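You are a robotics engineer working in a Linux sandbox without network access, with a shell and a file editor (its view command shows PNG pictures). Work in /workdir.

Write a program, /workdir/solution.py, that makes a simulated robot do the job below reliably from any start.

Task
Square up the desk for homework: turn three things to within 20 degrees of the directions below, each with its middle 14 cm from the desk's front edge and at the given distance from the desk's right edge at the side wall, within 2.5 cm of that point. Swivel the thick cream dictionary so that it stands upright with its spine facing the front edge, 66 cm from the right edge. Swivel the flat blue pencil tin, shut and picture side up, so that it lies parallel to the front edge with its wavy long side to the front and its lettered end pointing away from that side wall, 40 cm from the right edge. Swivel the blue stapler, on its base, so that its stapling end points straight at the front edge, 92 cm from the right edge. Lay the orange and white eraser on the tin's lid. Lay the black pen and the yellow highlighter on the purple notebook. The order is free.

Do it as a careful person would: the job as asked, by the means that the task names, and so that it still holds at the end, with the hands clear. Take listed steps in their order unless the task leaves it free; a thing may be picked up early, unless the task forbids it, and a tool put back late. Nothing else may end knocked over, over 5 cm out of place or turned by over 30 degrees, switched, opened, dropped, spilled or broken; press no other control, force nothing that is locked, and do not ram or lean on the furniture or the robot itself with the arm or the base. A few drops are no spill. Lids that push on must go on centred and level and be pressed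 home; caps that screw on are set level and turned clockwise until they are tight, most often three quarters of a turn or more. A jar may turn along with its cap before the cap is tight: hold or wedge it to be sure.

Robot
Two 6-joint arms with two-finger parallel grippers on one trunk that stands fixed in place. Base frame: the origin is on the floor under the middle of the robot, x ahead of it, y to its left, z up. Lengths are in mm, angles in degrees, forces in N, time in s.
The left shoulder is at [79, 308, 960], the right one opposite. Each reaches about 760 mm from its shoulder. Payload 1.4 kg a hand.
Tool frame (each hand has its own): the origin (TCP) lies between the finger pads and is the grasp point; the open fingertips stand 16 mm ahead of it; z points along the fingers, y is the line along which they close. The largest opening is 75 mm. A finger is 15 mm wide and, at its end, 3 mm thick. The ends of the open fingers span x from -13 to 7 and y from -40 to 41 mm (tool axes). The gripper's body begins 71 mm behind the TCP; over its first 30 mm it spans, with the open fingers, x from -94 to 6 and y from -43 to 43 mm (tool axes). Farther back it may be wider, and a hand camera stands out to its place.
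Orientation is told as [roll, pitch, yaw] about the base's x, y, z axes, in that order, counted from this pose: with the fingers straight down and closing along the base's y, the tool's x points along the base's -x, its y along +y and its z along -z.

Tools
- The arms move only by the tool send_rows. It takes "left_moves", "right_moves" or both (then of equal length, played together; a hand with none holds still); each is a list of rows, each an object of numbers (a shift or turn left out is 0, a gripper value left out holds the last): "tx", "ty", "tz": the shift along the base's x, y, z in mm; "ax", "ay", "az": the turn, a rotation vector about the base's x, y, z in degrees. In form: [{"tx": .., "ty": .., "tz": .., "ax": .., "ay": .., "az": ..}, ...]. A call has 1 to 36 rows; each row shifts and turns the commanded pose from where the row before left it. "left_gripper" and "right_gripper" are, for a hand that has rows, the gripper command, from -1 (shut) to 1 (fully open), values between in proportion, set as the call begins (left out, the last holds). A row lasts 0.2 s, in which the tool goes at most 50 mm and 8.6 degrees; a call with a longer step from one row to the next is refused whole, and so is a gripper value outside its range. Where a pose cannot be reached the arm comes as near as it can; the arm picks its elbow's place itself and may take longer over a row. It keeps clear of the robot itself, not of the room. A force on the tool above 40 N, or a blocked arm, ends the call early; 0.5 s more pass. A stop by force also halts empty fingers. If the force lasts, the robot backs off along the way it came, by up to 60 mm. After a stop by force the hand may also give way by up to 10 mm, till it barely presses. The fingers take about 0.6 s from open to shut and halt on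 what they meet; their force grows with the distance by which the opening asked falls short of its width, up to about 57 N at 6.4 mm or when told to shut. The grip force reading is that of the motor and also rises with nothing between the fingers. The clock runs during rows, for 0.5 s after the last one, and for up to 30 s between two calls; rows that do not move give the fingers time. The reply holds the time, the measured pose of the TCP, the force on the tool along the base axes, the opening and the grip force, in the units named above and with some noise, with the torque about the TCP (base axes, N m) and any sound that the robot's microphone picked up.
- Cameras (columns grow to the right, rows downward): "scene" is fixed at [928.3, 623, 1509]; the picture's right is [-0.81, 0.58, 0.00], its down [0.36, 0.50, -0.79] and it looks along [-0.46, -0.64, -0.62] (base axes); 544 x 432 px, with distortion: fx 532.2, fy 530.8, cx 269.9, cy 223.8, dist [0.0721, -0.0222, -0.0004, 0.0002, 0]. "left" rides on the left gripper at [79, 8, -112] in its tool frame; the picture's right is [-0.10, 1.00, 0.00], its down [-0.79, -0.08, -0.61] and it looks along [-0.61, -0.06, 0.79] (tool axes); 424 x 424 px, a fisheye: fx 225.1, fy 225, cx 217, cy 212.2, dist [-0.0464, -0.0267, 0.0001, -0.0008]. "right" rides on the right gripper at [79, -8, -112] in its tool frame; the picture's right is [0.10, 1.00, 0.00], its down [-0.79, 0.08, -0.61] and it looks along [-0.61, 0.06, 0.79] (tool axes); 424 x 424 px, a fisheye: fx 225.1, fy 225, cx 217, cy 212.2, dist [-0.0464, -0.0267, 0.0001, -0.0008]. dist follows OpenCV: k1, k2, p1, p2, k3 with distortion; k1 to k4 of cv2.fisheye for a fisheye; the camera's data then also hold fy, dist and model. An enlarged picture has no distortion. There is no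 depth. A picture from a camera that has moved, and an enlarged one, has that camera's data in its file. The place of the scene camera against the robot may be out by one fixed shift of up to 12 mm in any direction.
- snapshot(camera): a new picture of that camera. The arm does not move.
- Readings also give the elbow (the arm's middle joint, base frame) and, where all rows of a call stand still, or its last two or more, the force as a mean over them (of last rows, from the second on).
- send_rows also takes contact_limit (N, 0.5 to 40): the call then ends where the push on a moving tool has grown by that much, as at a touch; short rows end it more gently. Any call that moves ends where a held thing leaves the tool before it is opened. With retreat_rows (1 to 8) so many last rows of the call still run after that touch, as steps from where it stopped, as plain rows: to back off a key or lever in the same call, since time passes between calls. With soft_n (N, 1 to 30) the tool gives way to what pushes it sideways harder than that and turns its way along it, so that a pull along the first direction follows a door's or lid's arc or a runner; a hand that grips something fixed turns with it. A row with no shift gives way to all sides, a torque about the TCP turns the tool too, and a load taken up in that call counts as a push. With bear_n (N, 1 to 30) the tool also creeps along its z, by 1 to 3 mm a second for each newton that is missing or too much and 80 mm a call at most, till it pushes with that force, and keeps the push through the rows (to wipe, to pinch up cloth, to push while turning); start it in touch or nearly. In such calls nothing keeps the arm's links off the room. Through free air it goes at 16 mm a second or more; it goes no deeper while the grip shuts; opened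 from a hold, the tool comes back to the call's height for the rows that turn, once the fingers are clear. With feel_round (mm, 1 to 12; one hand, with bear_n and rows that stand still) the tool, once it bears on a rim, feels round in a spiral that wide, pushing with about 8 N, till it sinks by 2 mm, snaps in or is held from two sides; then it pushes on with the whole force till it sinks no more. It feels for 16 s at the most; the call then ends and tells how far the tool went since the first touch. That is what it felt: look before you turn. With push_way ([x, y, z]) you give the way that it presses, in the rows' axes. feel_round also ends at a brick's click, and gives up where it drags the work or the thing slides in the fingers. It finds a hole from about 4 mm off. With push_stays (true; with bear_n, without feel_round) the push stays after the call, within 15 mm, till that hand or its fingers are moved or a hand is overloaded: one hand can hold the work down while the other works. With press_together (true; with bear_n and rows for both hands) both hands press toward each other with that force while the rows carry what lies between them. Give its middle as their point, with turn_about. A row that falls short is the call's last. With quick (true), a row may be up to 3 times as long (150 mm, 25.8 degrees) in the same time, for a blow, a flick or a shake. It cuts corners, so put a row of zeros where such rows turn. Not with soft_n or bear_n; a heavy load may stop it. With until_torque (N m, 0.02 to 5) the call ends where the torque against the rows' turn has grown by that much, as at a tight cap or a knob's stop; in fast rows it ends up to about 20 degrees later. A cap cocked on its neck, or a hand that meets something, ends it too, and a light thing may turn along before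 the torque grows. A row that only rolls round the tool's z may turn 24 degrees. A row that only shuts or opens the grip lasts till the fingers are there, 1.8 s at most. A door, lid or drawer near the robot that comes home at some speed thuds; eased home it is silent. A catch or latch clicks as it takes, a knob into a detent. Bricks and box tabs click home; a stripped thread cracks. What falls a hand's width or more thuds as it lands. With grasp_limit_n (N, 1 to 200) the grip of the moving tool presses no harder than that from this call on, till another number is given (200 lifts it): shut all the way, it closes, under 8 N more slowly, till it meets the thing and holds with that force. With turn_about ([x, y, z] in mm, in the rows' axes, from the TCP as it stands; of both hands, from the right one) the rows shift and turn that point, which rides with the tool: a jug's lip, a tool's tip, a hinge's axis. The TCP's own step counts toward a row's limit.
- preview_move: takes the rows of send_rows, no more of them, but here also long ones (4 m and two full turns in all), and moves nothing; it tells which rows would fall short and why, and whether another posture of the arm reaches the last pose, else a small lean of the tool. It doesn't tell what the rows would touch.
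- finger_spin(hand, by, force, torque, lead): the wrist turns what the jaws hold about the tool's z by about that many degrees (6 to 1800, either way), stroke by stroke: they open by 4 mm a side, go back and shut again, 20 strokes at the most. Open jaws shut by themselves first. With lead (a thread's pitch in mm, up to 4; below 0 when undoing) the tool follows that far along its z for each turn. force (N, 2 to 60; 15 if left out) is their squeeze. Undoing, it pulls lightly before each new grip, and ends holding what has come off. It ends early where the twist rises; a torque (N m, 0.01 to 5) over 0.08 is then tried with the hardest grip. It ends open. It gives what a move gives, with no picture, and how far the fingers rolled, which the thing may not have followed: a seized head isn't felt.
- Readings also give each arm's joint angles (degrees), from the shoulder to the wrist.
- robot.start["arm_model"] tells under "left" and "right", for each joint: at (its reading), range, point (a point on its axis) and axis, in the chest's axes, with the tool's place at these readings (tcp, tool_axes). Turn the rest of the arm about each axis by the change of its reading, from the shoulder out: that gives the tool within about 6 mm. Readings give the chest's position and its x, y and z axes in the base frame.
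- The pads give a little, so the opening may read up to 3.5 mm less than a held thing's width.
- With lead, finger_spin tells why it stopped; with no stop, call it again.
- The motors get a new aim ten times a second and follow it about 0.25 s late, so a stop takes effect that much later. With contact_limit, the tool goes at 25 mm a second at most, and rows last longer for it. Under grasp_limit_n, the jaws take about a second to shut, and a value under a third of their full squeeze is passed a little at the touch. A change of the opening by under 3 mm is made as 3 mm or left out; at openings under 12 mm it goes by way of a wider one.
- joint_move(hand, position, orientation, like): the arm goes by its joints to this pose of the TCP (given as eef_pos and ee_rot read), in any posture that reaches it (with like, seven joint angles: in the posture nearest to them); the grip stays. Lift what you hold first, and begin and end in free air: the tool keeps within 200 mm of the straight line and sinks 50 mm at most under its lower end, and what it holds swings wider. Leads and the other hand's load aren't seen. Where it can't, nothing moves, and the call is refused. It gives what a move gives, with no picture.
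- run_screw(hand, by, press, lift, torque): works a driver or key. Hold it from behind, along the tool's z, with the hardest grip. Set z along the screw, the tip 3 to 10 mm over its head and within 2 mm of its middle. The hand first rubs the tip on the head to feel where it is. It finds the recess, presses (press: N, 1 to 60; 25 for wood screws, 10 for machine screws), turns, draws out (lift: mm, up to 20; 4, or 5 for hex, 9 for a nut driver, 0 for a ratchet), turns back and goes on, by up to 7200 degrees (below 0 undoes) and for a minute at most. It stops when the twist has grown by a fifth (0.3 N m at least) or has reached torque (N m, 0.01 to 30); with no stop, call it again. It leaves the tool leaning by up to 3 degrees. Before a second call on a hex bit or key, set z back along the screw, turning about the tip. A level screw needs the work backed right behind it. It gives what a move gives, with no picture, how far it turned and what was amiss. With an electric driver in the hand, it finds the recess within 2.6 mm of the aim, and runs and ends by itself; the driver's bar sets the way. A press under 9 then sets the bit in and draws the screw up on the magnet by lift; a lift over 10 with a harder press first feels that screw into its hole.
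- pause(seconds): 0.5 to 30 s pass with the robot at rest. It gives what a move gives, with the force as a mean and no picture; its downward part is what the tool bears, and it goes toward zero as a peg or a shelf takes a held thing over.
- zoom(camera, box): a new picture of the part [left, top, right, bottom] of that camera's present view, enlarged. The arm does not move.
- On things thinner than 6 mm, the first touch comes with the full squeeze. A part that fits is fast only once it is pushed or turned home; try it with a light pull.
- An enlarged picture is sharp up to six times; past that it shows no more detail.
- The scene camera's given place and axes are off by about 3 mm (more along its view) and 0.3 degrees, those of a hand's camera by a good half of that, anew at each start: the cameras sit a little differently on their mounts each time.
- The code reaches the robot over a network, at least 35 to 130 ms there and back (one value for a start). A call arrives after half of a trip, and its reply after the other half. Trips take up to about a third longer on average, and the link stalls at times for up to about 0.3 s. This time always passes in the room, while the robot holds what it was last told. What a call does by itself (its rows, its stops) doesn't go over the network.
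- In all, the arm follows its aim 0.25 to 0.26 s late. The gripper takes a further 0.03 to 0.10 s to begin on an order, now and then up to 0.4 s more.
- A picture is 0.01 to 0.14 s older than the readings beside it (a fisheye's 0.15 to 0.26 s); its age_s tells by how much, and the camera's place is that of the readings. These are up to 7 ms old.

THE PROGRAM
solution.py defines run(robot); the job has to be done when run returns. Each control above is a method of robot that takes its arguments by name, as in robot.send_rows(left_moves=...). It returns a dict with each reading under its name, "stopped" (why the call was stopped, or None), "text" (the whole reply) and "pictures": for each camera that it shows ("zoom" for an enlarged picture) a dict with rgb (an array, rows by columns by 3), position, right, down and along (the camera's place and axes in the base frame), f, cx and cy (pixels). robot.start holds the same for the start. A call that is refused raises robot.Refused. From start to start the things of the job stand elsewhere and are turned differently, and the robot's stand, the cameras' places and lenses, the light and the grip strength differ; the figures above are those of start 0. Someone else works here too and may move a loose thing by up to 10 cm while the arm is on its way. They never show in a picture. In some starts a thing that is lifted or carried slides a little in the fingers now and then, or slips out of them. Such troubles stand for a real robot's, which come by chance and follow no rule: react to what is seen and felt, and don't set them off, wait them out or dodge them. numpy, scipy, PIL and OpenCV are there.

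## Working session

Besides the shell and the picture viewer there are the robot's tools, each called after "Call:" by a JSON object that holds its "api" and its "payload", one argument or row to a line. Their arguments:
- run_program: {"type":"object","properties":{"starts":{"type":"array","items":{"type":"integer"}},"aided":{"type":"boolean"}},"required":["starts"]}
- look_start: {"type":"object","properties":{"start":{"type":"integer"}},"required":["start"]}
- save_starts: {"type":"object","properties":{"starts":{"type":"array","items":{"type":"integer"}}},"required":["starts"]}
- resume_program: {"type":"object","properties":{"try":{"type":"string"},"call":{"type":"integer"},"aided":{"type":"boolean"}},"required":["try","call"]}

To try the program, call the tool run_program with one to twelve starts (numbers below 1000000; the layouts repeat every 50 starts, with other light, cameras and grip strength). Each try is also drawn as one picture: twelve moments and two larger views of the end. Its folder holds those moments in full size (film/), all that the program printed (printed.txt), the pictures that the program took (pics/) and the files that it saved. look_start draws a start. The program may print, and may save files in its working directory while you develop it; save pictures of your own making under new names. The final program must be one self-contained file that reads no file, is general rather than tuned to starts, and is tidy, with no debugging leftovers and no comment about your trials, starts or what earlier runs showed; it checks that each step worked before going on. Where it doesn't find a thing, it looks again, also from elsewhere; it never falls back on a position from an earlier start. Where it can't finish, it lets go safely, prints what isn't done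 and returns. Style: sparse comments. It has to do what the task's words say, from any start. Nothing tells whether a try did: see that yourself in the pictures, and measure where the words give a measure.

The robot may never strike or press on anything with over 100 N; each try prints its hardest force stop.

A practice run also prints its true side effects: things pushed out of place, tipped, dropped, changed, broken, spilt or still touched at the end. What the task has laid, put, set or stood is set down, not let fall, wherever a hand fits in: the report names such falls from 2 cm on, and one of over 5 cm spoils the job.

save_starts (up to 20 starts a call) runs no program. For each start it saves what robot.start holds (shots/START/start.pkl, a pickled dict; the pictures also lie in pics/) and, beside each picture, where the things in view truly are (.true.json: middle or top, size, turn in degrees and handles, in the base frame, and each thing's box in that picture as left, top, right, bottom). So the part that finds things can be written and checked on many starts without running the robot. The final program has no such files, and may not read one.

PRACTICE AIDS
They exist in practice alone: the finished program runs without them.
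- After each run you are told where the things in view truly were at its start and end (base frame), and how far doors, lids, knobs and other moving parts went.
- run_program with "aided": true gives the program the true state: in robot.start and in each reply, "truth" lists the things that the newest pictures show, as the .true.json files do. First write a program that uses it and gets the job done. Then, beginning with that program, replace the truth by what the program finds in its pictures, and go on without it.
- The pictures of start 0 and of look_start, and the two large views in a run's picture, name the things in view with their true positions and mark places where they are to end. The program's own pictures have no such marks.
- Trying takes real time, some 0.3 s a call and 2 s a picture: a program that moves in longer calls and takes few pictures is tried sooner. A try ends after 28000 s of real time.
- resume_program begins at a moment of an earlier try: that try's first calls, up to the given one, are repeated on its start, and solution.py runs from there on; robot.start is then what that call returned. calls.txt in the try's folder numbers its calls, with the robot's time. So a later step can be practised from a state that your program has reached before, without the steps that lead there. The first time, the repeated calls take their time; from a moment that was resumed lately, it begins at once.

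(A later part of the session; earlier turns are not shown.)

View /workdir/runs/030_start43/film.png

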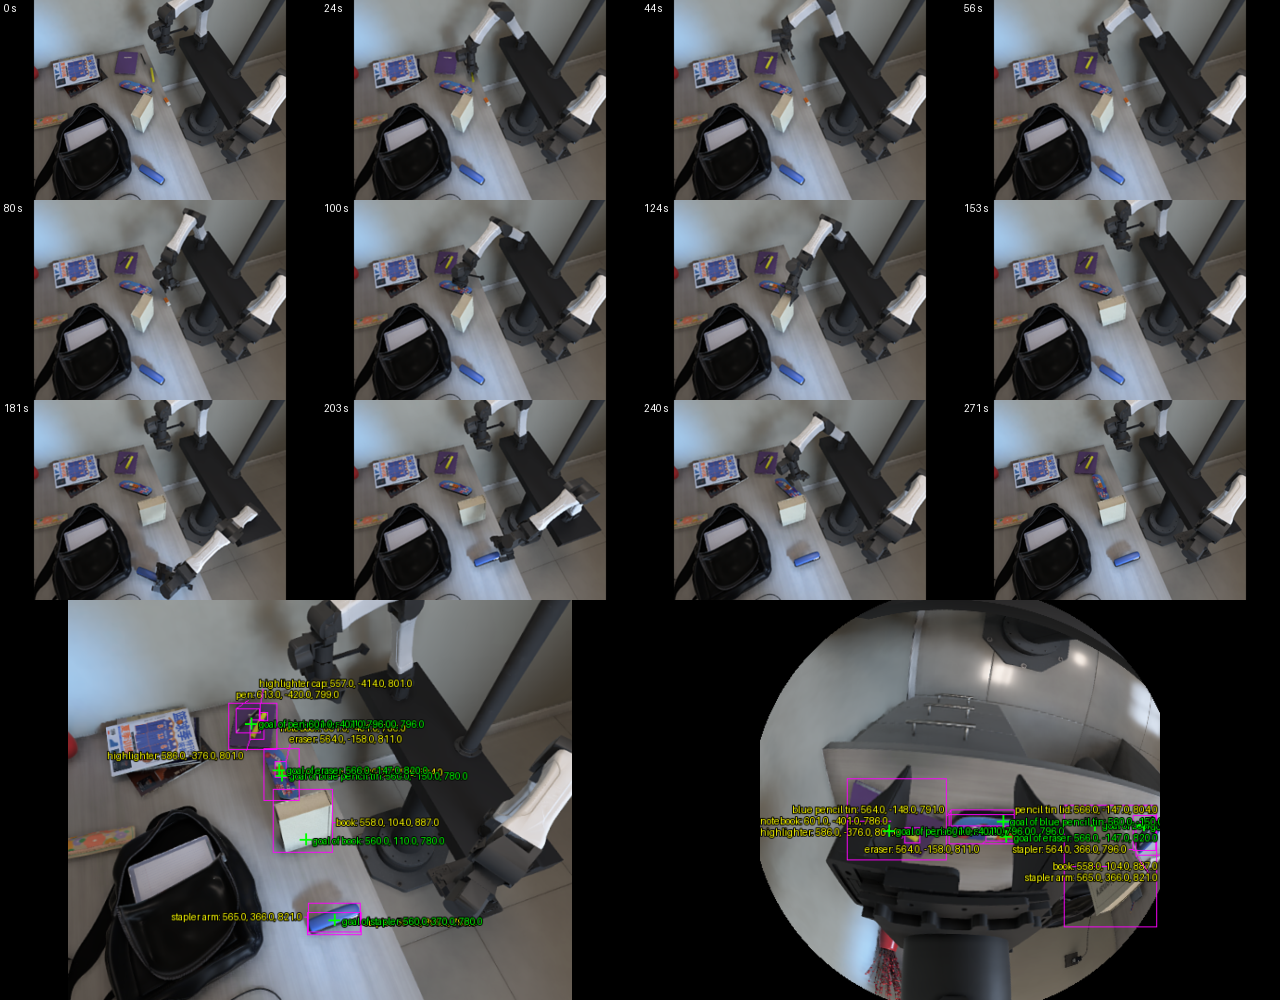

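View /workdir/runs/030_start40/film.png

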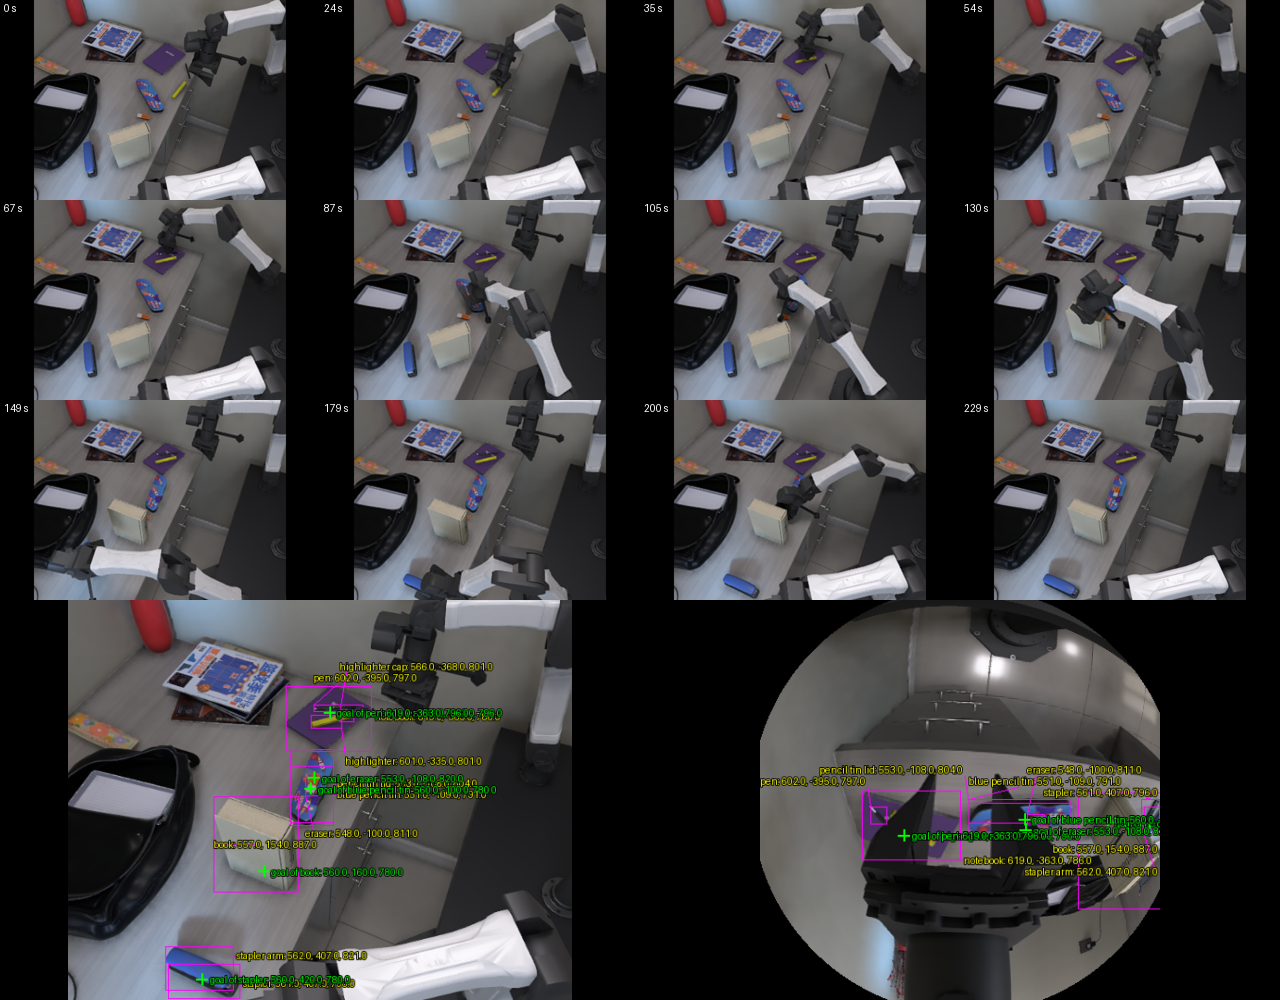

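Call:
{"api": "run_program", "payload": {
  "starts": [7030,7146,7204,7312,7424,7507,7619,7726,7833,7915,8022,8111]
}}

```text
start 7030: the program ran to its end; ended at 219 s after 115 calls; force stops 0; side effects: none; picture: runs/031_start7030/film.png
truly, at the start (base frame, mm): book middle [471.0, 137.0, 887.0], turned -45.0 degrees; desk front strip top [505.0, 90.0, 780.0], turned -90.0 degrees; stapler middle [565.0, 313.0, 796.0], turned -50.0 degrees; highlighter middle [405.0, -269.0, 788.0], turned -100.0 degrees; notebook middle [601.0, -446.0, 786.0], turned 89.0 degrees; blue pencil tin middle [529.0, -182.0, 791.0], turned -40.0 degrees; eraser middle [485.0, -45.0, 786.0], turned -14.0 degrees; pen middle [420.0, -425.0, 785.0], turned 128.0 degrees; highlighter cap middle [396.0, -317.0, 788.0], turned -101.0 degrees; pencil tin lid middle [530.0, -180.0, 804.0], turned to -0.0 degrees (shut 0.0, open 130.0); stapler arm middle [566.0, 312.0, 821.0], turned to -0.0 degrees (shut 0.0, open 9.0)
truly, at the end (base frame, mm): book middle [511.0, 68.0, 887.0], turned -90.0 degrees; desk front strip top [505.0, 90.0, 780.0], turned -90.0 degrees; stapler middle [507.0, 322.0, 796.0], turned -1.0 degrees; highlighter middle [607.0, -466.0, 801.0], turned 178.0 degrees; notebook middle [601.0, -447.0, 786.0], turned 89.0 degrees; blue pencil tin middle [511.0, -194.0, 791.0], turned -89.0 degrees; eraser middle [506.0, -181.0, 811.0], turned 91.0 degrees; pen middle [585.0, -415.0, 798.0], turned 164.0 degrees; pencil tin lid middle [513.0, -194.0, 804.0], turned to -0.0 degrees (shut 0.0, open 130.0); stapler arm middle [508.0, 322.0, 821.0], turned to -0.0 degrees (shut 0.0, open 9.0); highlighter cap middle [559.0, -465.0, 801.0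], turned 179.0 degrees
truly, parts that move: pencil tin lid turns from 0 (shut) to 130 (open) degrees: -0 at the start, -0 to -0 on the way, -0 at the end; stapler arm turns from 0 (shut) to 9 (open) degrees: -0 at the start, -0 to -0 on the way, -0 at the end; top drawer unit drawer slides from 0 (shut) to 445 (open) mm: 0 at the start, 0 to 0 on the way, 0 at the end; dark brown magazine cover turns from 0 (shut) to 180 (open) degrees: -0 at the start, -0 to -0 on the way, -0 at the end; navy magazine cover turns from 0 (shut) to 180 (open) degrees: -0 at the start, -0 to -0 on the way, -0 at the end; thick reading book cover turns from 0 (shut) to 180 (open) degrees: -0 at the start, -0 to -0 on the way, -0 at the end; middle drawer unit drawer slides from 0 (shut) to 445 (open) mm: 0 at the start, 0 to 0 on the way, 0 at the end; white basketball magazine cover turns from 0 (shut) to 180 (open) degrees: -0 at the start, -0 to -0 on the way, -0 at the end
Done.

start 7146: the simulator could not run this start; take another

start 7204: the program ran to its end; ended at 301 s after 156 calls; force stops 0; side effects: none; picture: runs/031_start7204/film.png
truly, at the start (base frame, mm): book middle [658.0, 73.0, 887.0], turned -45.0 degrees; desk front strip top [555.0, 140.0, 780.0], turned -90.0 degrees; stapler middle [669.0, 442.0, 796.0], turned -50.0 degrees; highlighter middle [455.0, -219.0, 788.0], turned -100.0 degrees; notebook middle [621.0, -415.0, 786.0], turned 55.0 degrees; blue pencil tin middle [596.0, -114.0, 791.0], turned -40.0 degrees; eraser middle [450.0, 89.0, 786.0], turned -81.0 degrees; pen middle [470.0, -400.0, 785.0], turned -90.0 degrees; highlighter cap middle [446.0, -267.0, 788.0], turned -101.0 degrees; pencil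 tin lid middle [597.0, -112.0, 804.0], turned to -0.0 degrees (shut 0.0, open 130.0)
truly, at the end (base frame, mm): book middle [558.0, 101.0, 887.0], turned -91.0 degrees; desk front strip top [555.0, 140.0, 780.0], turned -90.0 degrees; stapler middle [566.0, 376.0, 796.0], turned -1.0 degrees; highlighter middle [618.0, -435.0, 801.0], turned 159.0 degrees; notebook middle [621.0, -416.0, 786.0], turned 55.0 degrees; blue pencil tin middle [560.0, -150.0, 791.0], turned -89.0 degrees; eraser middle [563.0, -143.0, 811.0], turned -91.0 degrees; pen middle [632.0, -397.0, 798.0], turned -35.0 degrees; pencil tin lid middle [562.0, -150.0, 804.0], turned to -0.0 degrees (shut 0.0, open 130.0); stapler arm middle [567.0, 376.0, 821.0], turned to -0.0 degrees (shut 0.0, open 9.0); highlighter cap middle [572.0, -419.0, 801.0], turned 160.0 degrees
truly, parts that move: pencil tin lid turns from 0 (shut) to 130 (open) degrees: -0 at the start, -0 to -0 on the way, -0 at the end; stapler arm turns from 0 (shut) to 9 (open) degrees: -0 at the start, -0 to 0.4 on the way, -0 at the end; top drawer unit drawer slides from 0 (shut) to 445 (open) mm: 0 at the start, 0 to 0 on the way, 0 at the end; dark brown magazine cover turns from 0 (shut) to 180 (open) degrees: -0 at the start, -0 to -0 on the way, -0 at the end; navy magazine cover turns from 0 (shut) to 180 (open) degrees: -0 at the start, -0 to -0 on the way, -0 at the end; thick reading book cover turns from 0 (shut) to 180 (open) degrees: -0 at the start, -0 to -0 on the way, -0 at the end; middle drawer unit drawer slides from 0 (shut) to 445 (open) mm: 0 at the start, 0 to 0 on the way, 0 at the end; backpack zip pull turns from 0 (shut) to 175 (open) degrees: 25 at the start, 25 to 25 on the way, 25 at the end
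Interrupted: stopped in row 11 (left hand): the held thing left the tool; the commanded pose is now the measured one
Done.

start 7312: the program ran to its end; ended at 241 s after 132 calls; force stops 0; side effects: none; picture: runs/031_start7312/film.png
truly, at the start (base frame, mm): book middle [651.0, 174.0, 887.0], turned -45.0 degrees; desk front strip top [555.0, 140.0, 780.0], turned -90.0 degrees; stapler middle [540.0, 330.0, 796.0], turned -50.0 degrees; highlighter middle [455.0, -219.0, 788.0], turned -100.0 degrees; notebook middle [615.0, -406.0, 786.0], turned -178.0 degrees; blue pencil tin middle [599.0, -181.0, 791.0], turned -40.0 degrees; eraser middle [541.0, -3.0, 786.0], turned 23.0 degrees; pen middle [482.0, -441.0, 785.0], turned -113.0 degrees; highlighter cap middle [446.0, -267.0, 788.0], turned -101.0 degrees; stapler arm middle [541.0, 329.0, 821.0], turned to -0.0 degrees (shut 0.0, open 9.0); pencil tin lid middle [600.0, -179.0, 804.0], turned to -0.0 degrees (shut 0.0, open 130.0)
truly, at the end (base frame, mm): book middle [567.0, 110.0, 887.0], turned -90.0 degrees; desk front strip top [555.0, 140.0, 780.0], turned -90.0 degrees; stapler middle [558.0, 373.0, 796.0], turned 0.0 degrees; highlighter middle [619.0, -374.0, 801.0], turned -177.0 degrees; notebook middle [615.0, -406.0, 786.0], turned -178.0 degrees; blue pencil tin middle [561.0, -150.0, 791.0], turned -89.0 degrees; eraser middle [566.0, -156.0, 811.0], turned -89.0 degrees; pen middle [612.0, -438.0, 798.0], turned 1.0 degrees; pencil tin lid middle [563.0, -149.0, 804.0], turned to -0.0 degrees (shut 0.0, open 130.0); stapler arm middle [559.0, 373.0, 821.0], turned to -0.0 degrees (shut 0.0, open 9.0); highlighter cap middle [571.0, -375.0, 801.0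], turned -178.0 degrees
truly, parts that move: stapler arm turns from 0 (shut) to 9 (open) degrees: -0 at the start, -0 to -0 on the way, -0 at the end; pencil tin lid turns from 0 (shut) to 130 (open) degrees: -0 at the start, -0 to 0.1 on the way, -0 at the end; top drawer unit drawer slides from 0 (shut) to 445 (open) mm: 0 at the start, 0 to 0 on the way, 0 at the end; dark brown magazine cover turns from 0 (shut) to 180 (open) degrees: -0 at the start, -0 to -0 on the way, -0 at the end; navy magazine cover turns from 0 (shut) to 180 (open) degrees: -0 at the start, -0 to -0 on the way, -0 at the end; thick reading book cover turns from 0 (shut) to 180 (open) degrees: -0 at the start, -0 to -0 on the way, -0 at the end; backpack zip pull turns from 0 (shut) to 175 (open) degrees: 25 at the start, 25 to 25 on the way, 25 at the end; document case lid turns from 0 (shut) to 175 (open) degrees: -0 at the start, -0 to -0 on the way, -0 at the end
Done.

start 7424: the program ran to its end; ended at 222 s after 113 calls; force stops 0; side effects: none; picture: runs/031_start7424/film.png
truly, at the start (base frame, mm): book middle [508.0, 230.0, 887.0], turned -45.0 degrees; desk front strip top [555.0, 190.0, 780.0], turned -90.0 degrees; stapler middle [642.0, 451.0, 796.0], turned -50.0 degrees; highlighter middle [455.0, -169.0, 788.0], turned -100.0 degrees; notebook middle [623.0, -344.0, 786.0], turned 60.0 degrees; blue pencil tin middle [579.0, -82.0, 791.0], turned -40.0 degrees; eraser middle [442.0, 76.0, 786.0], turned -79.0 degrees; pen middle [470.0, -350.0, 785.0], turned -90.0 degrees; highlighter cap middle [446.0, -217.0, 788.0], turned -101.0 degrees; pencil tin lid middle [580.0, -80.0, 804.0], turned to -0.0 degrees (shut 0.0, open 130.0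); stapler arm middle [643.0, 450.0, 821.0], turned to -0.0 degrees (shut 0.0, open 9.0)
truly, at the end (base frame, mm): book middle [562.0, 165.0, 887.0], turned -90.0 degrees; desk front strip top [555.0, 190.0, 780.0], turned -90.0 degrees; stapler middle [561.0, 412.0, 796.0], turned -5.0 degrees; highlighter middle [625.0, -367.0, 801.0], turned 164.0 degrees; notebook middle [623.0, -346.0, 786.0], turned 60.0 degrees; blue pencil tin middle [557.0, -105.0, 791.0], turned -83.0 degrees; eraser middle [559.0, -109.0, 811.0], turned -97.0 degrees; pen middle [634.0, -326.0, 798.0], turned -30.0 degrees; highlighter cap middle [579.0, -354.0, 801.0], turned 164.0 degrees; pencil tin lid middle [558.0, -104.0, 804.0], turned to -0.0 degrees (shut 0.0, open 130.0); stapler arm middle [562.0, 412.0, 821.0], turned to -0.0 degrees (shut 0.0, open 9.0)
truly, parts that move: pencil tin lid turns from 0 (shut) to 130 (open) degrees: -0 at the start, -0 to 0.1 on the way, -0 at the end; stapler arm turns from 0 (shut) to 9 (open) degrees: -0 at the start, -0 to -0 on the way, -0 at the end; top drawer unit drawer slides from 0 (shut) to 445 (open) mm: 0 at the start, 0 to 0 on the way, 0 at the end; dark brown magazine cover turns from 0 (shut) to 180 (open) degrees: -0 at the start, -0 to -0 on the way, -0 at the end; navy magazine cover turns from 0 (shut) to 180 (open) degrees: -0 at the start, -0 to -0 on the way, -0 at the end; thick reading book cover turns from 0 (shut) to 180 (open) degrees: -0 at the start, -0 to -0 on the way, -0 at the end; middle drawer unit drawer slides from 0 (shut) to 445 (open) mm: 0 at the start, 0 to 0 on the way, 0 at the end; white basketball magazine cover turns from 0 (shut) to 180 (open) degrees: -0 at the start, -0 to -0 on the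 way, -0 at the end
Done.

start 7507: the program ran to its end; ended at 210 s after 117 calls; force stops 0; side effects: none; picture: runs/031_start7507/film.png
truly, at the start (base frame, mm): book middle [460.0, 240.0, 887.0], turned -45.0 degrees; desk front strip top [455.0, 190.0, 780.0], turned -90.0 degrees; stapler middle [441.0, 450.0, 796.0], turned -50.0 degrees; highlighter middle [355.0, -169.0, 788.0], turned -100.0 degrees; notebook middle [528.0, -376.0, 786.0], turned -178.0 degrees; blue pencil tin middle [499.0, -27.0, 791.0], turned -40.0 degrees; eraser middle [344.0, 110.0, 786.0], turned 79.0 degrees; pen middle [401.0, -315.0, 785.0], turned -89.0 degrees; highlighter cap middle [346.0, -217.0, 788.0], turned -101.0 degrees; stapler arm middle [442.0, 449.0, 821.0], turned to -0.0 degrees (shut 0.0, open 9.0); pencil tin lid middle [500.0, -25.0, 804.0], turned to -0.0 degrees (shut 0.0, open 130.0)
truly, at the end (base frame, mm): book middle [458.0, 166.0, 887.0], turned -90.0 degrees; desk front strip top [455.0, 190.0, 780.0], turned -90.0 degrees; stapler middle [460.0, 423.0, 796.0], turned 0.0 degrees; highlighter middle [504.0, -364.0, 801.0], turned -100.0 degrees; notebook middle [528.0, -376.0, 786.0], turned -178.0 degrees; blue pencil tin middle [460.0, -96.0, 791.0], turned -90.0 degrees; eraser middle [460.0, -88.0, 811.0], turned 91.0 degrees; pen middle [551.0, -376.0, 798.0], turned -88.0 degrees; stapler arm middle [461.0, 423.0, 821.0], turned to -0.0 degrees (shut 0.0, open 9.0); pencil tin lid middle [462.0, -95.0, 804.0], turned to -0.0 degrees (shut 0.0, open 130.0); highlighter cap middle [493.0, -412.0, 801.0], turned -102.0 degrees
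truly, parts that move: stapler arm turns from 0 (shut) to 9 (open) degrees: -0 at the start, -0 to -0 on the way, -0 at the end; pencil tin lid turns from 0 (shut) to 130 (open) degrees: -0 at the start, -0 to -0 on the way, -0 at the end; top drawer unit drawer slides from 0 (shut) to 445 (open) mm: 0 at the start, 0 to 0 on the way, 0 at the end; dark brown magazine cover turns from 0 (shut) to 180 (open) degrees: -0 at the start, -0 to -0 on the way, -0 at the end; navy magazine cover turns from 0 (shut) to 180 (open) degrees: -0 at the start, -0 to -0 on the way, -0 at the end; thick reading book cover turns from 0 (shut) to 180 (open) degrees: -0 at the start, -0 to -0 on the way, -0 at the end; middle drawer unit drawer slides from 0 (shut) to 445 (open) mm: 0 at the start, 0 to 0 on the way, 0 at the end; backpack zip pull turns from 0 (shut) to 175 (open) degrees: 25 at the start, 25 to 25 on the way, 25 at the end
Done.

start 7619: the program ran to its end; ended at 213 s after 113 calls; force stops 0; side effects: none; picture: runs/031_start7619/film.png
truly, at the start (base frame, mm): book middle [620.0, 95.0, 887.0], turned -45.0 degrees; desk front strip top [505.0, 140.0, 780.0], turned -90.0 degrees; stapler middle [626.0, 304.0, 796.0], turned -50.0 degrees; highlighter middle [405.0, -219.0, 788.0], turned -100.0 degrees; notebook middle [566.0, -410.0, 786.0], turned -73.0 degrees; blue pencil tin middle [547.0, -157.0, 791.0], turned -40.0 degrees; eraser middle [415.0, 10.0, 786.0], turned -90.0 degrees; pen middle [420.0, -400.0, 785.0], turned -90.0 degrees; highlighter cap middle [396.0, -267.0, 788.0], turned -101.0 degrees; pencil tin lid middle [548.0, -155.0, 804.0], turned to -0.0 degrees (shut 0.0, open 130.0); stapler arm middle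 [627.0, 303.0, 821.0], turned to -0.0 degrees (shut 0.0, open 9.0)
truly, at the end (base frame, mm): book middle [509.0, 103.0, 887.0], turned -90.0 degrees; desk front strip top [505.0, 140.0, 780.0], turned -90.0 degrees; stapler middle [507.0, 360.0, 796.0], turned 0.0 degrees; highlighter middle [566.0, -379.0, 801.0], turned -160.0 degrees; notebook middle [566.0, -410.0, 786.0], turned -73.0 degrees; blue pencil tin middle [512.0, -153.0, 791.0], turned -90.0 degrees; eraser middle [508.0, -163.0, 811.0], turned -89.0 degrees; pen middle [567.0, -440.0, 798.0], turned 2.0 degrees; stapler arm middle [509.0, 360.0, 821.0], turned to -0.0 degrees (shut 0.0, open 9.0); pencil tin lid middle [514.0, -153.0, 804.0], turned to -0.0 degrees (shut 0.0, open 130.0); highlighter cap middle [519.0, -393.0, 801.0], turned -162.0 degrees
truly, parts that move: pencil tin lid turns from 0 (shut) to 130 (open) degrees: -0 at the start, -0 to -0 on the way, -0 at the end; stapler arm turns from 0 (shut) to 9 (open) degrees: -0 at the start, -0 to -0 on the way, -0 at the end; top drawer unit drawer slides from 0 (shut) to 445 (open) mm: 0 at the start, 0 to 0 on the way, 0 at the end; dark brown magazine cover turns from 0 (shut) to 180 (open) degrees: -0 at the start, -0 to -0 on the way, -0 at the end; navy magazine cover turns from 0 (shut) to 180 (open) degrees: -0 at the start, -0 to -0 on the way, -0 at the end; thick reading book cover turns from 0 (shut) to 180 (open) degrees: -0 at the start, -0 to -0 on the way, -0 at the end; backpack zip pull turns from 0 (shut) to 175 (open) degrees: 25 at the start, 25 to 25 on the way, 25 at the end; white basketball magazine cover turns from 0 (shut) to 180 (open) degrees: -0 at the start, -0 to -0 on the way, -0 at the end
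Done.

start 7726: the program ran to its end; ended at 219 s after 113 calls; force stops 0; side effects: none; picture: runs/031_start7726/film.png
truly, at the start (base frame, mm): book middle [565.0, 183.0, 887.0], turned -45.0 degrees; desk front strip top [505.0, 190.0, 780.0], turned -90.0 degrees; stapler middle [519.0, 506.0, 796.0], turned -50.0 degrees; highlighter middle [405.0, -169.0, 788.0], turned -100.0 degrees; notebook middle [595.0, -366.0, 786.0], turned 91.0 degrees; blue pencil tin middle [529.0, -82.0, 791.0], turned -40.0 degrees; eraser middle [395.0, 150.0, 786.0], turned 141.0 degrees; pen middle [405.0, -411.0, 785.0], turned 96.0 degrees; highlighter cap middle [396.0, -217.0, 788.0], turned -101.0 degrees; stapler arm middle [520.0, 505.0, 821.0], turned to -0.0 degrees (shut 0.0, open 9.0); pencil tin lid middle [530.0, -80.0, 804.0], turned to -0.0 degrees (shut 0.0, open 130.0)
truly, at the end (base frame, mm): book middle [513.0, 153.0, 887.0], turned -93.0 degrees; desk front strip top [505.0, 190.0, 780.0], turned -90.0 degrees; stapler middle [510.0, 422.0, 796.0], turned 0.0 degrees; highlighter middle [602.0, -339.0, 801.0], turned -179.0 degrees; notebook middle [595.0, -367.0, 786.0], turned 91.0 degrees; blue pencil tin middle [510.0, -102.0, 791.0], turned -90.0 degrees; eraser middle [505.0, -94.0, 811.0], turned 105.0 degrees; pen middle [580.0, -388.0, 797.0], turned -179.0 degrees; stapler arm middle [512.0, 422.0, 821.0], turned to -0.0 degrees (shut 0.0, open 9.0); highlighter cap middle [553.0, -340.0, 801.0], turned -177.0 degrees; pencil tin lid middle [511.0, -101.0, 804.0], turned to -0.0 degrees (shut 0.0, open 130.0)
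truly, parts that move: stapler arm turns from 0 (shut) to 9 (open) degrees: -0 at the start, -0 to -0 on the way, -0 at the end; pencil tin lid turns from 0 (shut) to 130 (open) degrees: -0 at the start, -0 to -0 on the way, -0 at the end; top drawer unit drawer slides from 0 (shut) to 445 (open) mm: 0 at the start, 0 to 0 on the way, 0 at the end; dark brown magazine cover turns from 0 (shut) to 180 (open) degrees: -0 at the start, -0 to -0 on the way, -0 at the end; navy magazine cover turns from 0 (shut) to 180 (open) degrees: -0 at the start, -0 to -0 on the way, -0 at the end; thick reading book cover turns from 0 (shut) to 180 (open) degrees: -0 at the start, -0 to -0 on the way, -0 at the end; backpack zip pull turns from 0 (shut) to 175 (open) degrees: 25 at the start, 25 to 25 on the way, 25 at the end; document case lid turns from 0 (shut) to 175 (open) degrees: -0 at the start, -0 to -0 on the way, -0 at the end
Done.

start 7833: the program ran to its end; ended at 222 s after 120 calls; force stops 0; side effects: none; picture: runs/031_start7833/film.png
truly, at the start (base frame, mm): book middle [515.0, 37.0, 887.0], turned -45.0 degrees; desk front strip top [455.0, 90.0, 780.0], turned -90.0 degrees; stapler middle [521.0, 285.0, 796.0], turned -50.0 degrees; highlighter middle [355.0, -269.0, 788.0], turned -100.0 degrees; notebook middle [526.0, -449.0, 786.0], turned -82.0 degrees; blue pencil tin middle [495.0, -233.0, 791.0], turned -40.0 degrees; eraser middle [342.0, 79.0, 786.0], turned -48.0 degrees; pen middle [387.0, -487.0, 785.0], turned 88.0 degrees; highlighter cap middle [346.0, -317.0, 788.0], turned -101.0 degrees; pencil tin lid middle [496.0, -231.0, 804.0], turned to -0.0 degrees (shut 0.0, open 130.0); stapler arm middle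 [522.0, 284.0, 821.0], turned to -0.0 degrees (shut 0.0, open 9.0)
truly, at the end (base frame, mm): book middle [456.0, 56.0, 887.0], turned -89.0 degrees; desk front strip top [455.0, 90.0, 780.0], turned -90.0 degrees; stapler middle [463.0, 311.0, 796.0], turned -1.0 degrees; highlighter middle [533.0, -424.0, 801.0], turned -170.0 degrees; notebook middle [526.0, -449.0, 786.0], turned -82.0 degrees; blue pencil tin middle [465.0, -204.0, 791.0], turned -90.0 degrees; eraser middle [468.0, -219.0, 811.0], turned -91.0 degrees; pen middle [529.0, -478.0, 798.0], turned -172.0 degrees; stapler arm middle [464.0, 311.0, 821.0], turned to -0.0 degrees (shut 0.0, open 9.0); pencil tin lid middle [466.0, -203.0, 804.0], turned to -0.0 degrees (shut 0.0, open 130.0); highlighter cap middle [485.0, -431.0, 801.0], turned -171.0 degrees; lead's small plug middle [652.0, 555.0, 788.0], turned 0.0 degrees
truly, parts that move: pencil tin lid turns from 0 (shut) to 130 (open) degrees: -0 at the start, -0 to -0 on the way, -0 at the end; stapler arm turns from 0 (shut) to 9 (open) degrees: -0 at the start, -0 to -0 on the way, -0 at the end; top drawer unit drawer slides from 0 (shut) to 445 (open) mm: 0 at the start, 0 to 0 on the way, 0 at the end; dark brown magazine cover turns from 0 (shut) to 180 (open) degrees: -0 at the start, -0 to -0 on the way, -0 at the end; navy magazine cover turns from 0 (shut) to 180 (open) degrees: -0 at the start, -0 to -0 on the way, -0 at the end; thick reading book cover turns from 0 (shut) to 180 (open) degrees: -0 at the start, -0 to -0 on the way, -0 at the end; white basketball magazine cover turns from 0 (shut) to 180 (open) degrees: -0 at the start, -0 to -0 on the way, -0 at the end; backpack zip pull turns from 0 (shut) to 175 (open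) degrees: 25 at the start, 25 to 25 on the way, 25 at the end
Done.

start 7915: the program ran to its end; ended at 243 s after 131 calls; force stops 0; side effects: none; picture: runs/031_start7915/film.png
truly, at the start (base frame, mm): book middle [491.0, 77.0, 887.0], turned -45.0 degrees; desk front strip top [555.0, 90.0, 780.0], turned -90.0 degrees; stapler middle [531.0, 438.0, 796.0], turned -50.0 degrees; highlighter middle [455.0, -269.0, 788.0], turned -100.0 degrees; notebook middle [615.0, -454.0, 786.0], turned -104.0 degrees; blue pencil tin middle [579.0, -182.0, 791.0], turned -40.0 degrees; eraser middle [502.0, -47.0, 786.0], turned -172.0 degrees; pen middle [462.0, -460.0, 785.0], turned -84.0 degrees; highlighter cap middle [446.0, -317.0, 788.0], turned -101.0 degrees; stapler arm middle [532.0, 437.0, 821.0], turned to -0.0 degrees (shut 0.0, open 9.0); pencil tin lid middle [580.0, -180.0, 804.0], turned to -0.0 degrees (shut 0.0, open 130.0)
truly, at the end (base frame, mm): book middle [563.0, 59.0, 887.0], turned -90.0 degrees; desk front strip top [555.0, 90.0, 780.0], turned -90.0 degrees; stapler middle [559.0, 321.0, 796.0], turned 0.0 degrees; highlighter middle [612.0, -480.0, 801.0], turned 171.0 degrees; notebook middle [615.0, -455.0, 786.0], turned -104.0 degrees; blue pencil tin middle [553.0, -201.0, 791.0], turned -90.0 degrees; eraser middle [552.0, -207.0, 811.0], turned -90.0 degrees; pen middle [607.0, -431.0, 798.0], turned -29.0 degrees; pencil tin lid middle [554.0, -200.0, 804.0], turned to -0.0 degrees (shut 0.0, open 130.0); stapler arm middle [560.0, 321.0, 821.0], turned to -0.0 degrees (shut 0.0, open 9.0); highlighter cap middle [565.0, -469.0, 801.0], turned 165.0 degrees
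truly, parts that move: stapler arm turns from 0 (shut) to 9 (open) degrees: -0 at the start, -0 to -0 on the way, -0 at the end; pencil tin lid turns from 0 (shut) to 130 (open) degrees: -0 at the start, -0 to -0 on the way, -0 at the end; top drawer unit drawer slides from 0 (shut) to 445 (open) mm: 0 at the start, 0 to 0 on the way, 0 at the end; dark brown magazine cover turns from 0 (shut) to 180 (open) degrees: -0 at the start, -0 to -0 on the way, -0 at the end; navy magazine cover turns from 0 (shut) to 180 (open) degrees: -0 at the start, -0 to -0 on the way, -0 at the end; thick reading book cover turns from 0 (shut) to 180 (open) degrees: -0 at the start, -0 to -0 on the way, -0 at the end; backpack zip pull turns from 0 (shut) to 175 (open) degrees: 25 at the start, 25 to 25 on the way, 25 at the end; document case lid turns from 0 (shut) to 175 (open) degrees: -0 at the start, -0 to -0 on the way, -0 at the end
Done.

start 8022: the program ran to its end; ended at 212 s after 112 calls; force stops 0; side effects: none; picture: runs/031_start8022/film.png
truly, at the start (base frame, mm): book middle [608.0, 70.0, 887.0], turned -45.0 degrees; desk front strip top [505.0, 140.0, 780.0], turned -90.0 degrees; stapler middle [433.0, 412.0, 796.0], turned -50.0 degrees; highlighter middle [405.0, -219.0, 788.0], turned -100.0 degrees; notebook middle [587.0, -426.0, 786.0], turned -78.0 degrees; blue pencil tin middle [529.0, -132.0, 791.0], turned -40.0 degrees; eraser middle [395.0, 103.0, 786.0], turned 153.0 degrees; pen middle [416.0, -448.0, 785.0], turned 86.0 degrees; highlighter cap middle [396.0, -267.0, 788.0], turned -101.0 degrees; stapler arm middle [434.0, 411.0, 821.0], turned to -0.0 degrees (shut 0.0, open 9.0); pencil tin lid middle [530.0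, -130.0, 804.0], turned to -0.0 degrees (shut 0.0, open 130.0)
truly, at the end (base frame, mm): book middle [512.0, 101.0, 887.0], turned -91.0 degrees; desk front strip top [505.0, 140.0, 780.0], turned -90.0 degrees; stapler middle [510.0, 366.0, 796.0], turned 0.0 degrees; highlighter middle [591.0, -394.0, 801.0], turned -166.0 degrees; notebook middle [587.0, -427.0, 786.0], turned -78.0 degrees; blue pencil tin middle [508.0, -151.0, 791.0], turned -90.0 degrees; eraser middle [507.0, -143.0, 811.0], turned 90.0 degrees; pen middle [579.0, -456.0, 798.0], turned -168.0 degrees; pencil tin lid middle [510.0, -151.0, 804.0], turned to -0.0 degrees (shut 0.0, open 130.0); stapler arm middle [512.0, 366.0, 821.0], turned to -0.0 degrees (shut 0.0, open 9.0); highlighter cap middle [543.0, -405.0, 801.0], turned -167.0 degrees
truly, parts that move: stapler arm turns from 0 (shut) to 9 (open) degrees: -0 at the start, -0 to -0 on the way, -0 at the end; pencil tin lid turns from 0 (shut) to 130 (open) degrees: -0 at the start, -0 to -0 on the way, -0 at the end; top drawer unit drawer slides from 0 (shut) to 445 (open) mm: 0 at the start, 0 to 0 on the way, 0 at the end; dark brown magazine cover turns from 0 (shut) to 180 (open) degrees: -0 at the start, -0 to -0 on the way, -0 at the end; navy magazine cover turns from 0 (shut) to 180 (open) degrees: -0 at the start, -0 to -0 on the way, -0 at the end; thick reading book cover turns from 0 (shut) to 180 (open) degrees: -0 at the start, -0 to -0 on the way, -0 at the end; backpack zip pull turns from 0 (shut) to 175 (open) degrees: 25 at the start, 25 to 25 on the way, 25 at the end; middle drawer unit drawer slides from 0 (shut) to 445 (open) mm: 0 at the start, 0 to 0 on the way, 0 at the end
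Done.

start 8111: the program ran to its end; ended at 222 s after 116 calls; force stops 0; side effects: none; picture: runs/031_start8111/film.png
truly, at the start (base frame, mm): book middle [505.0, 2.0, 887.0], turned -45.0 degrees; desk front strip top [455.0, 90.0, 780.0], turned -90.0 degrees; stapler middle [433.0, 350.0, 796.0], turned -50.0 degrees; highlighter middle [355.0, -269.0, 788.0], turned -100.0 degrees; notebook middle [526.0, -470.0, 786.0], turned -174.0 degrees; blue pencil tin middle [479.0, -182.0, 791.0], turned -40.0 degrees; eraser middle [341.0, -5.0, 786.0], turned 74.0 degrees; pen middle [362.0, -473.0, 785.0], turned 54.0 degrees; highlighter cap middle [346.0, -317.0, 788.0], turned -101.0 degrees; stapler arm middle [434.0, 349.0, 821.0], turned to -0.0 degrees (shut 0.0, open 9.0); pencil tin lid middle [480.0, -180.0, 804.0], turned to -0.0 degrees (shut 0.0, open 130.0)
truly, at the end (base frame, mm): book middle [457.0, 54.0, 887.0], turned -90.0 degrees; desk front strip top [455.0, 90.0, 780.0], turned -90.0 degrees; stapler middle [469.0, 316.0, 796.0], turned 0.0 degrees; highlighter middle [494.0, -459.0, 801.0], turned -93.0 degrees; notebook middle [531.0, -472.0, 786.0], turned -174.0 degrees; blue pencil tin middle [467.0, -201.0, 791.0], turned -90.0 degrees; eraser middle [464.0, -189.0, 811.0], turned 90.0 degrees; pen middle [549.0, -453.0, 799.0], turned 96.0 degrees; pencil tin lid middle [469.0, -200.0, 804.0], turned to -0.0 degrees (shut 0.0, open 130.0); stapler arm middle [470.0, 316.0, 821.0], turned to -0.0 degrees (shut 0.0, open 9.0); highlighter cap middle [487.0, -507.0, 801.0], turned -98.0 degrees; lead's small plug middle [652.0, 555.0, 788.0], turned 0.0 degrees; top drawer unit drawer middle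 [544.0, -364.0, 603.0], slid to 0.0 (shut 0.0, open 445.0)
truly, parts that move: stapler arm turns from 0 (shut) to 9 (open) degrees: -0 at the start, -0 to -0 on the way, -0 at the end; pencil tin lid turns from 0 (shut) to 130 (open) degrees: -0 at the start, -0 to -0 on the way, -0 at the end; top drawer unit drawer slides from 0 (shut) to 445 (open) mm: 0 at the start, 0 to 0 on the way, 0 at the end; dark brown magazine cover turns from 0 (shut) to 180 (open) degrees: -0 at the start, -0 to -0 on the way, -0 at the end; navy magazine cover turns from 0 (shut) to 180 (open) degrees: -0 at the start, -0 to -0 on the way, -0 at the end; thick reading book cover turns from 0 (shut) to 180 (open) degrees: -0 at the start, -0 to -0 on the way, -0 at the end; backpack zip pull turns from 0 (shut) to 175 (open) degrees: 25 at the start, 25 to 25 on the way, 25 at the end; white basketball magazine cover turns from 0 (shut) to 180 (open) degrees: -0 at the start, -0 to -0 on the way, -0 at the end
Done.
```

View /workdir/runs/031_start7204/film.png

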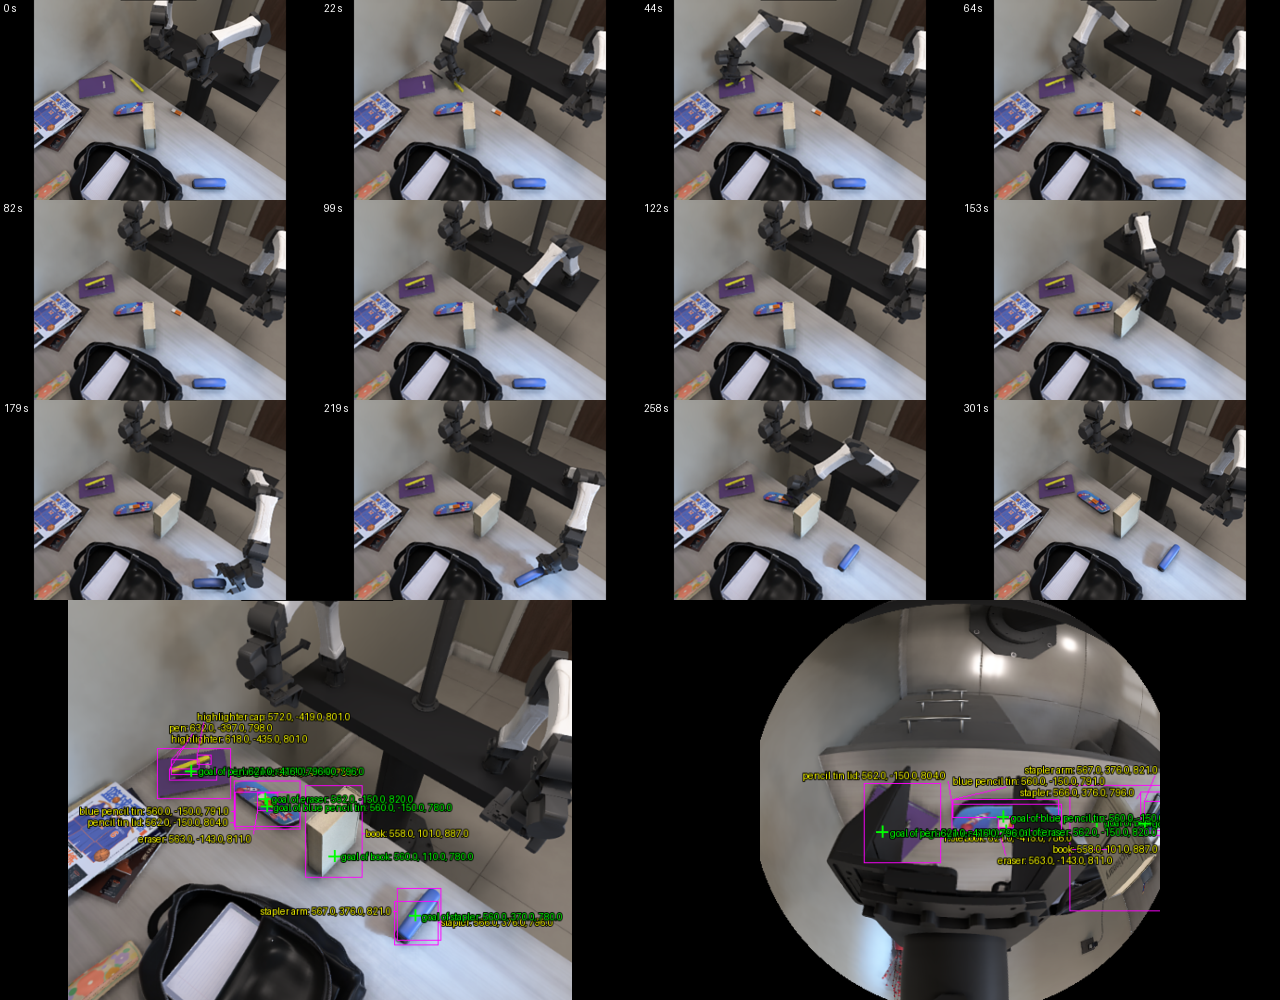

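```bash
cd /workdir && cmp solution.py final_v3.py && cmp solution.py runs/031_start7204/solution.py && echo same; grep -n -i "left the tool" runs/031_start7204/calls.txt runs/030_start43/calls.txt | cut -c1-220; grep -n "^ *#" solution.py | cut -c1-140
```

```text
same
17:# ---------------------------------------------------------------- geometry
88:# ---------------------------------------------------------------- what things look like
89:# Each shape has its middle at the origin, its length along x and its foot at z = 0.
90:# The dictionary's spine, the tin's lettering and the stapler's mouth are at -x.
91:# The eraser is centred on its orange sleeve, with room for the bare end on either side.
99:# Sections of the stapler's arched blue shell: x, half width, height of the middle, half thickness.
164:# The gripper in its tool frame. A finger is given outward from its pad.
174:# ---------------------------------------------------------------- pictures
383:# ---------------------------------------------------------------- finding things
567:# ---------------------------------------------------------------- arms
579:# Balls that fill the hand: x, y, z in the tool frame and radius. Those of a finger count y from its pad.
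760:# ---------------------------------------------------------------- what is known
1033:# ---------------------------------------------------------------- planning
1034:# A place is x, y, yaw and the height above the desk; a grasp is the tool's pose in the thing's frame.
1036:# Where the fingertips may go (along, across and up the thing; the first is best), by how much their closing
1037:# may swivel it, their opening and force, and how high the thing is carried. What is not lifted slides,
1038:# with so many newtons of its weight taken off the desk.
1331:# ---------------------------------------------------------------- doing the job
1399:        # A fingertip beyond the desk's edge must not hang below the top as it closes.
```

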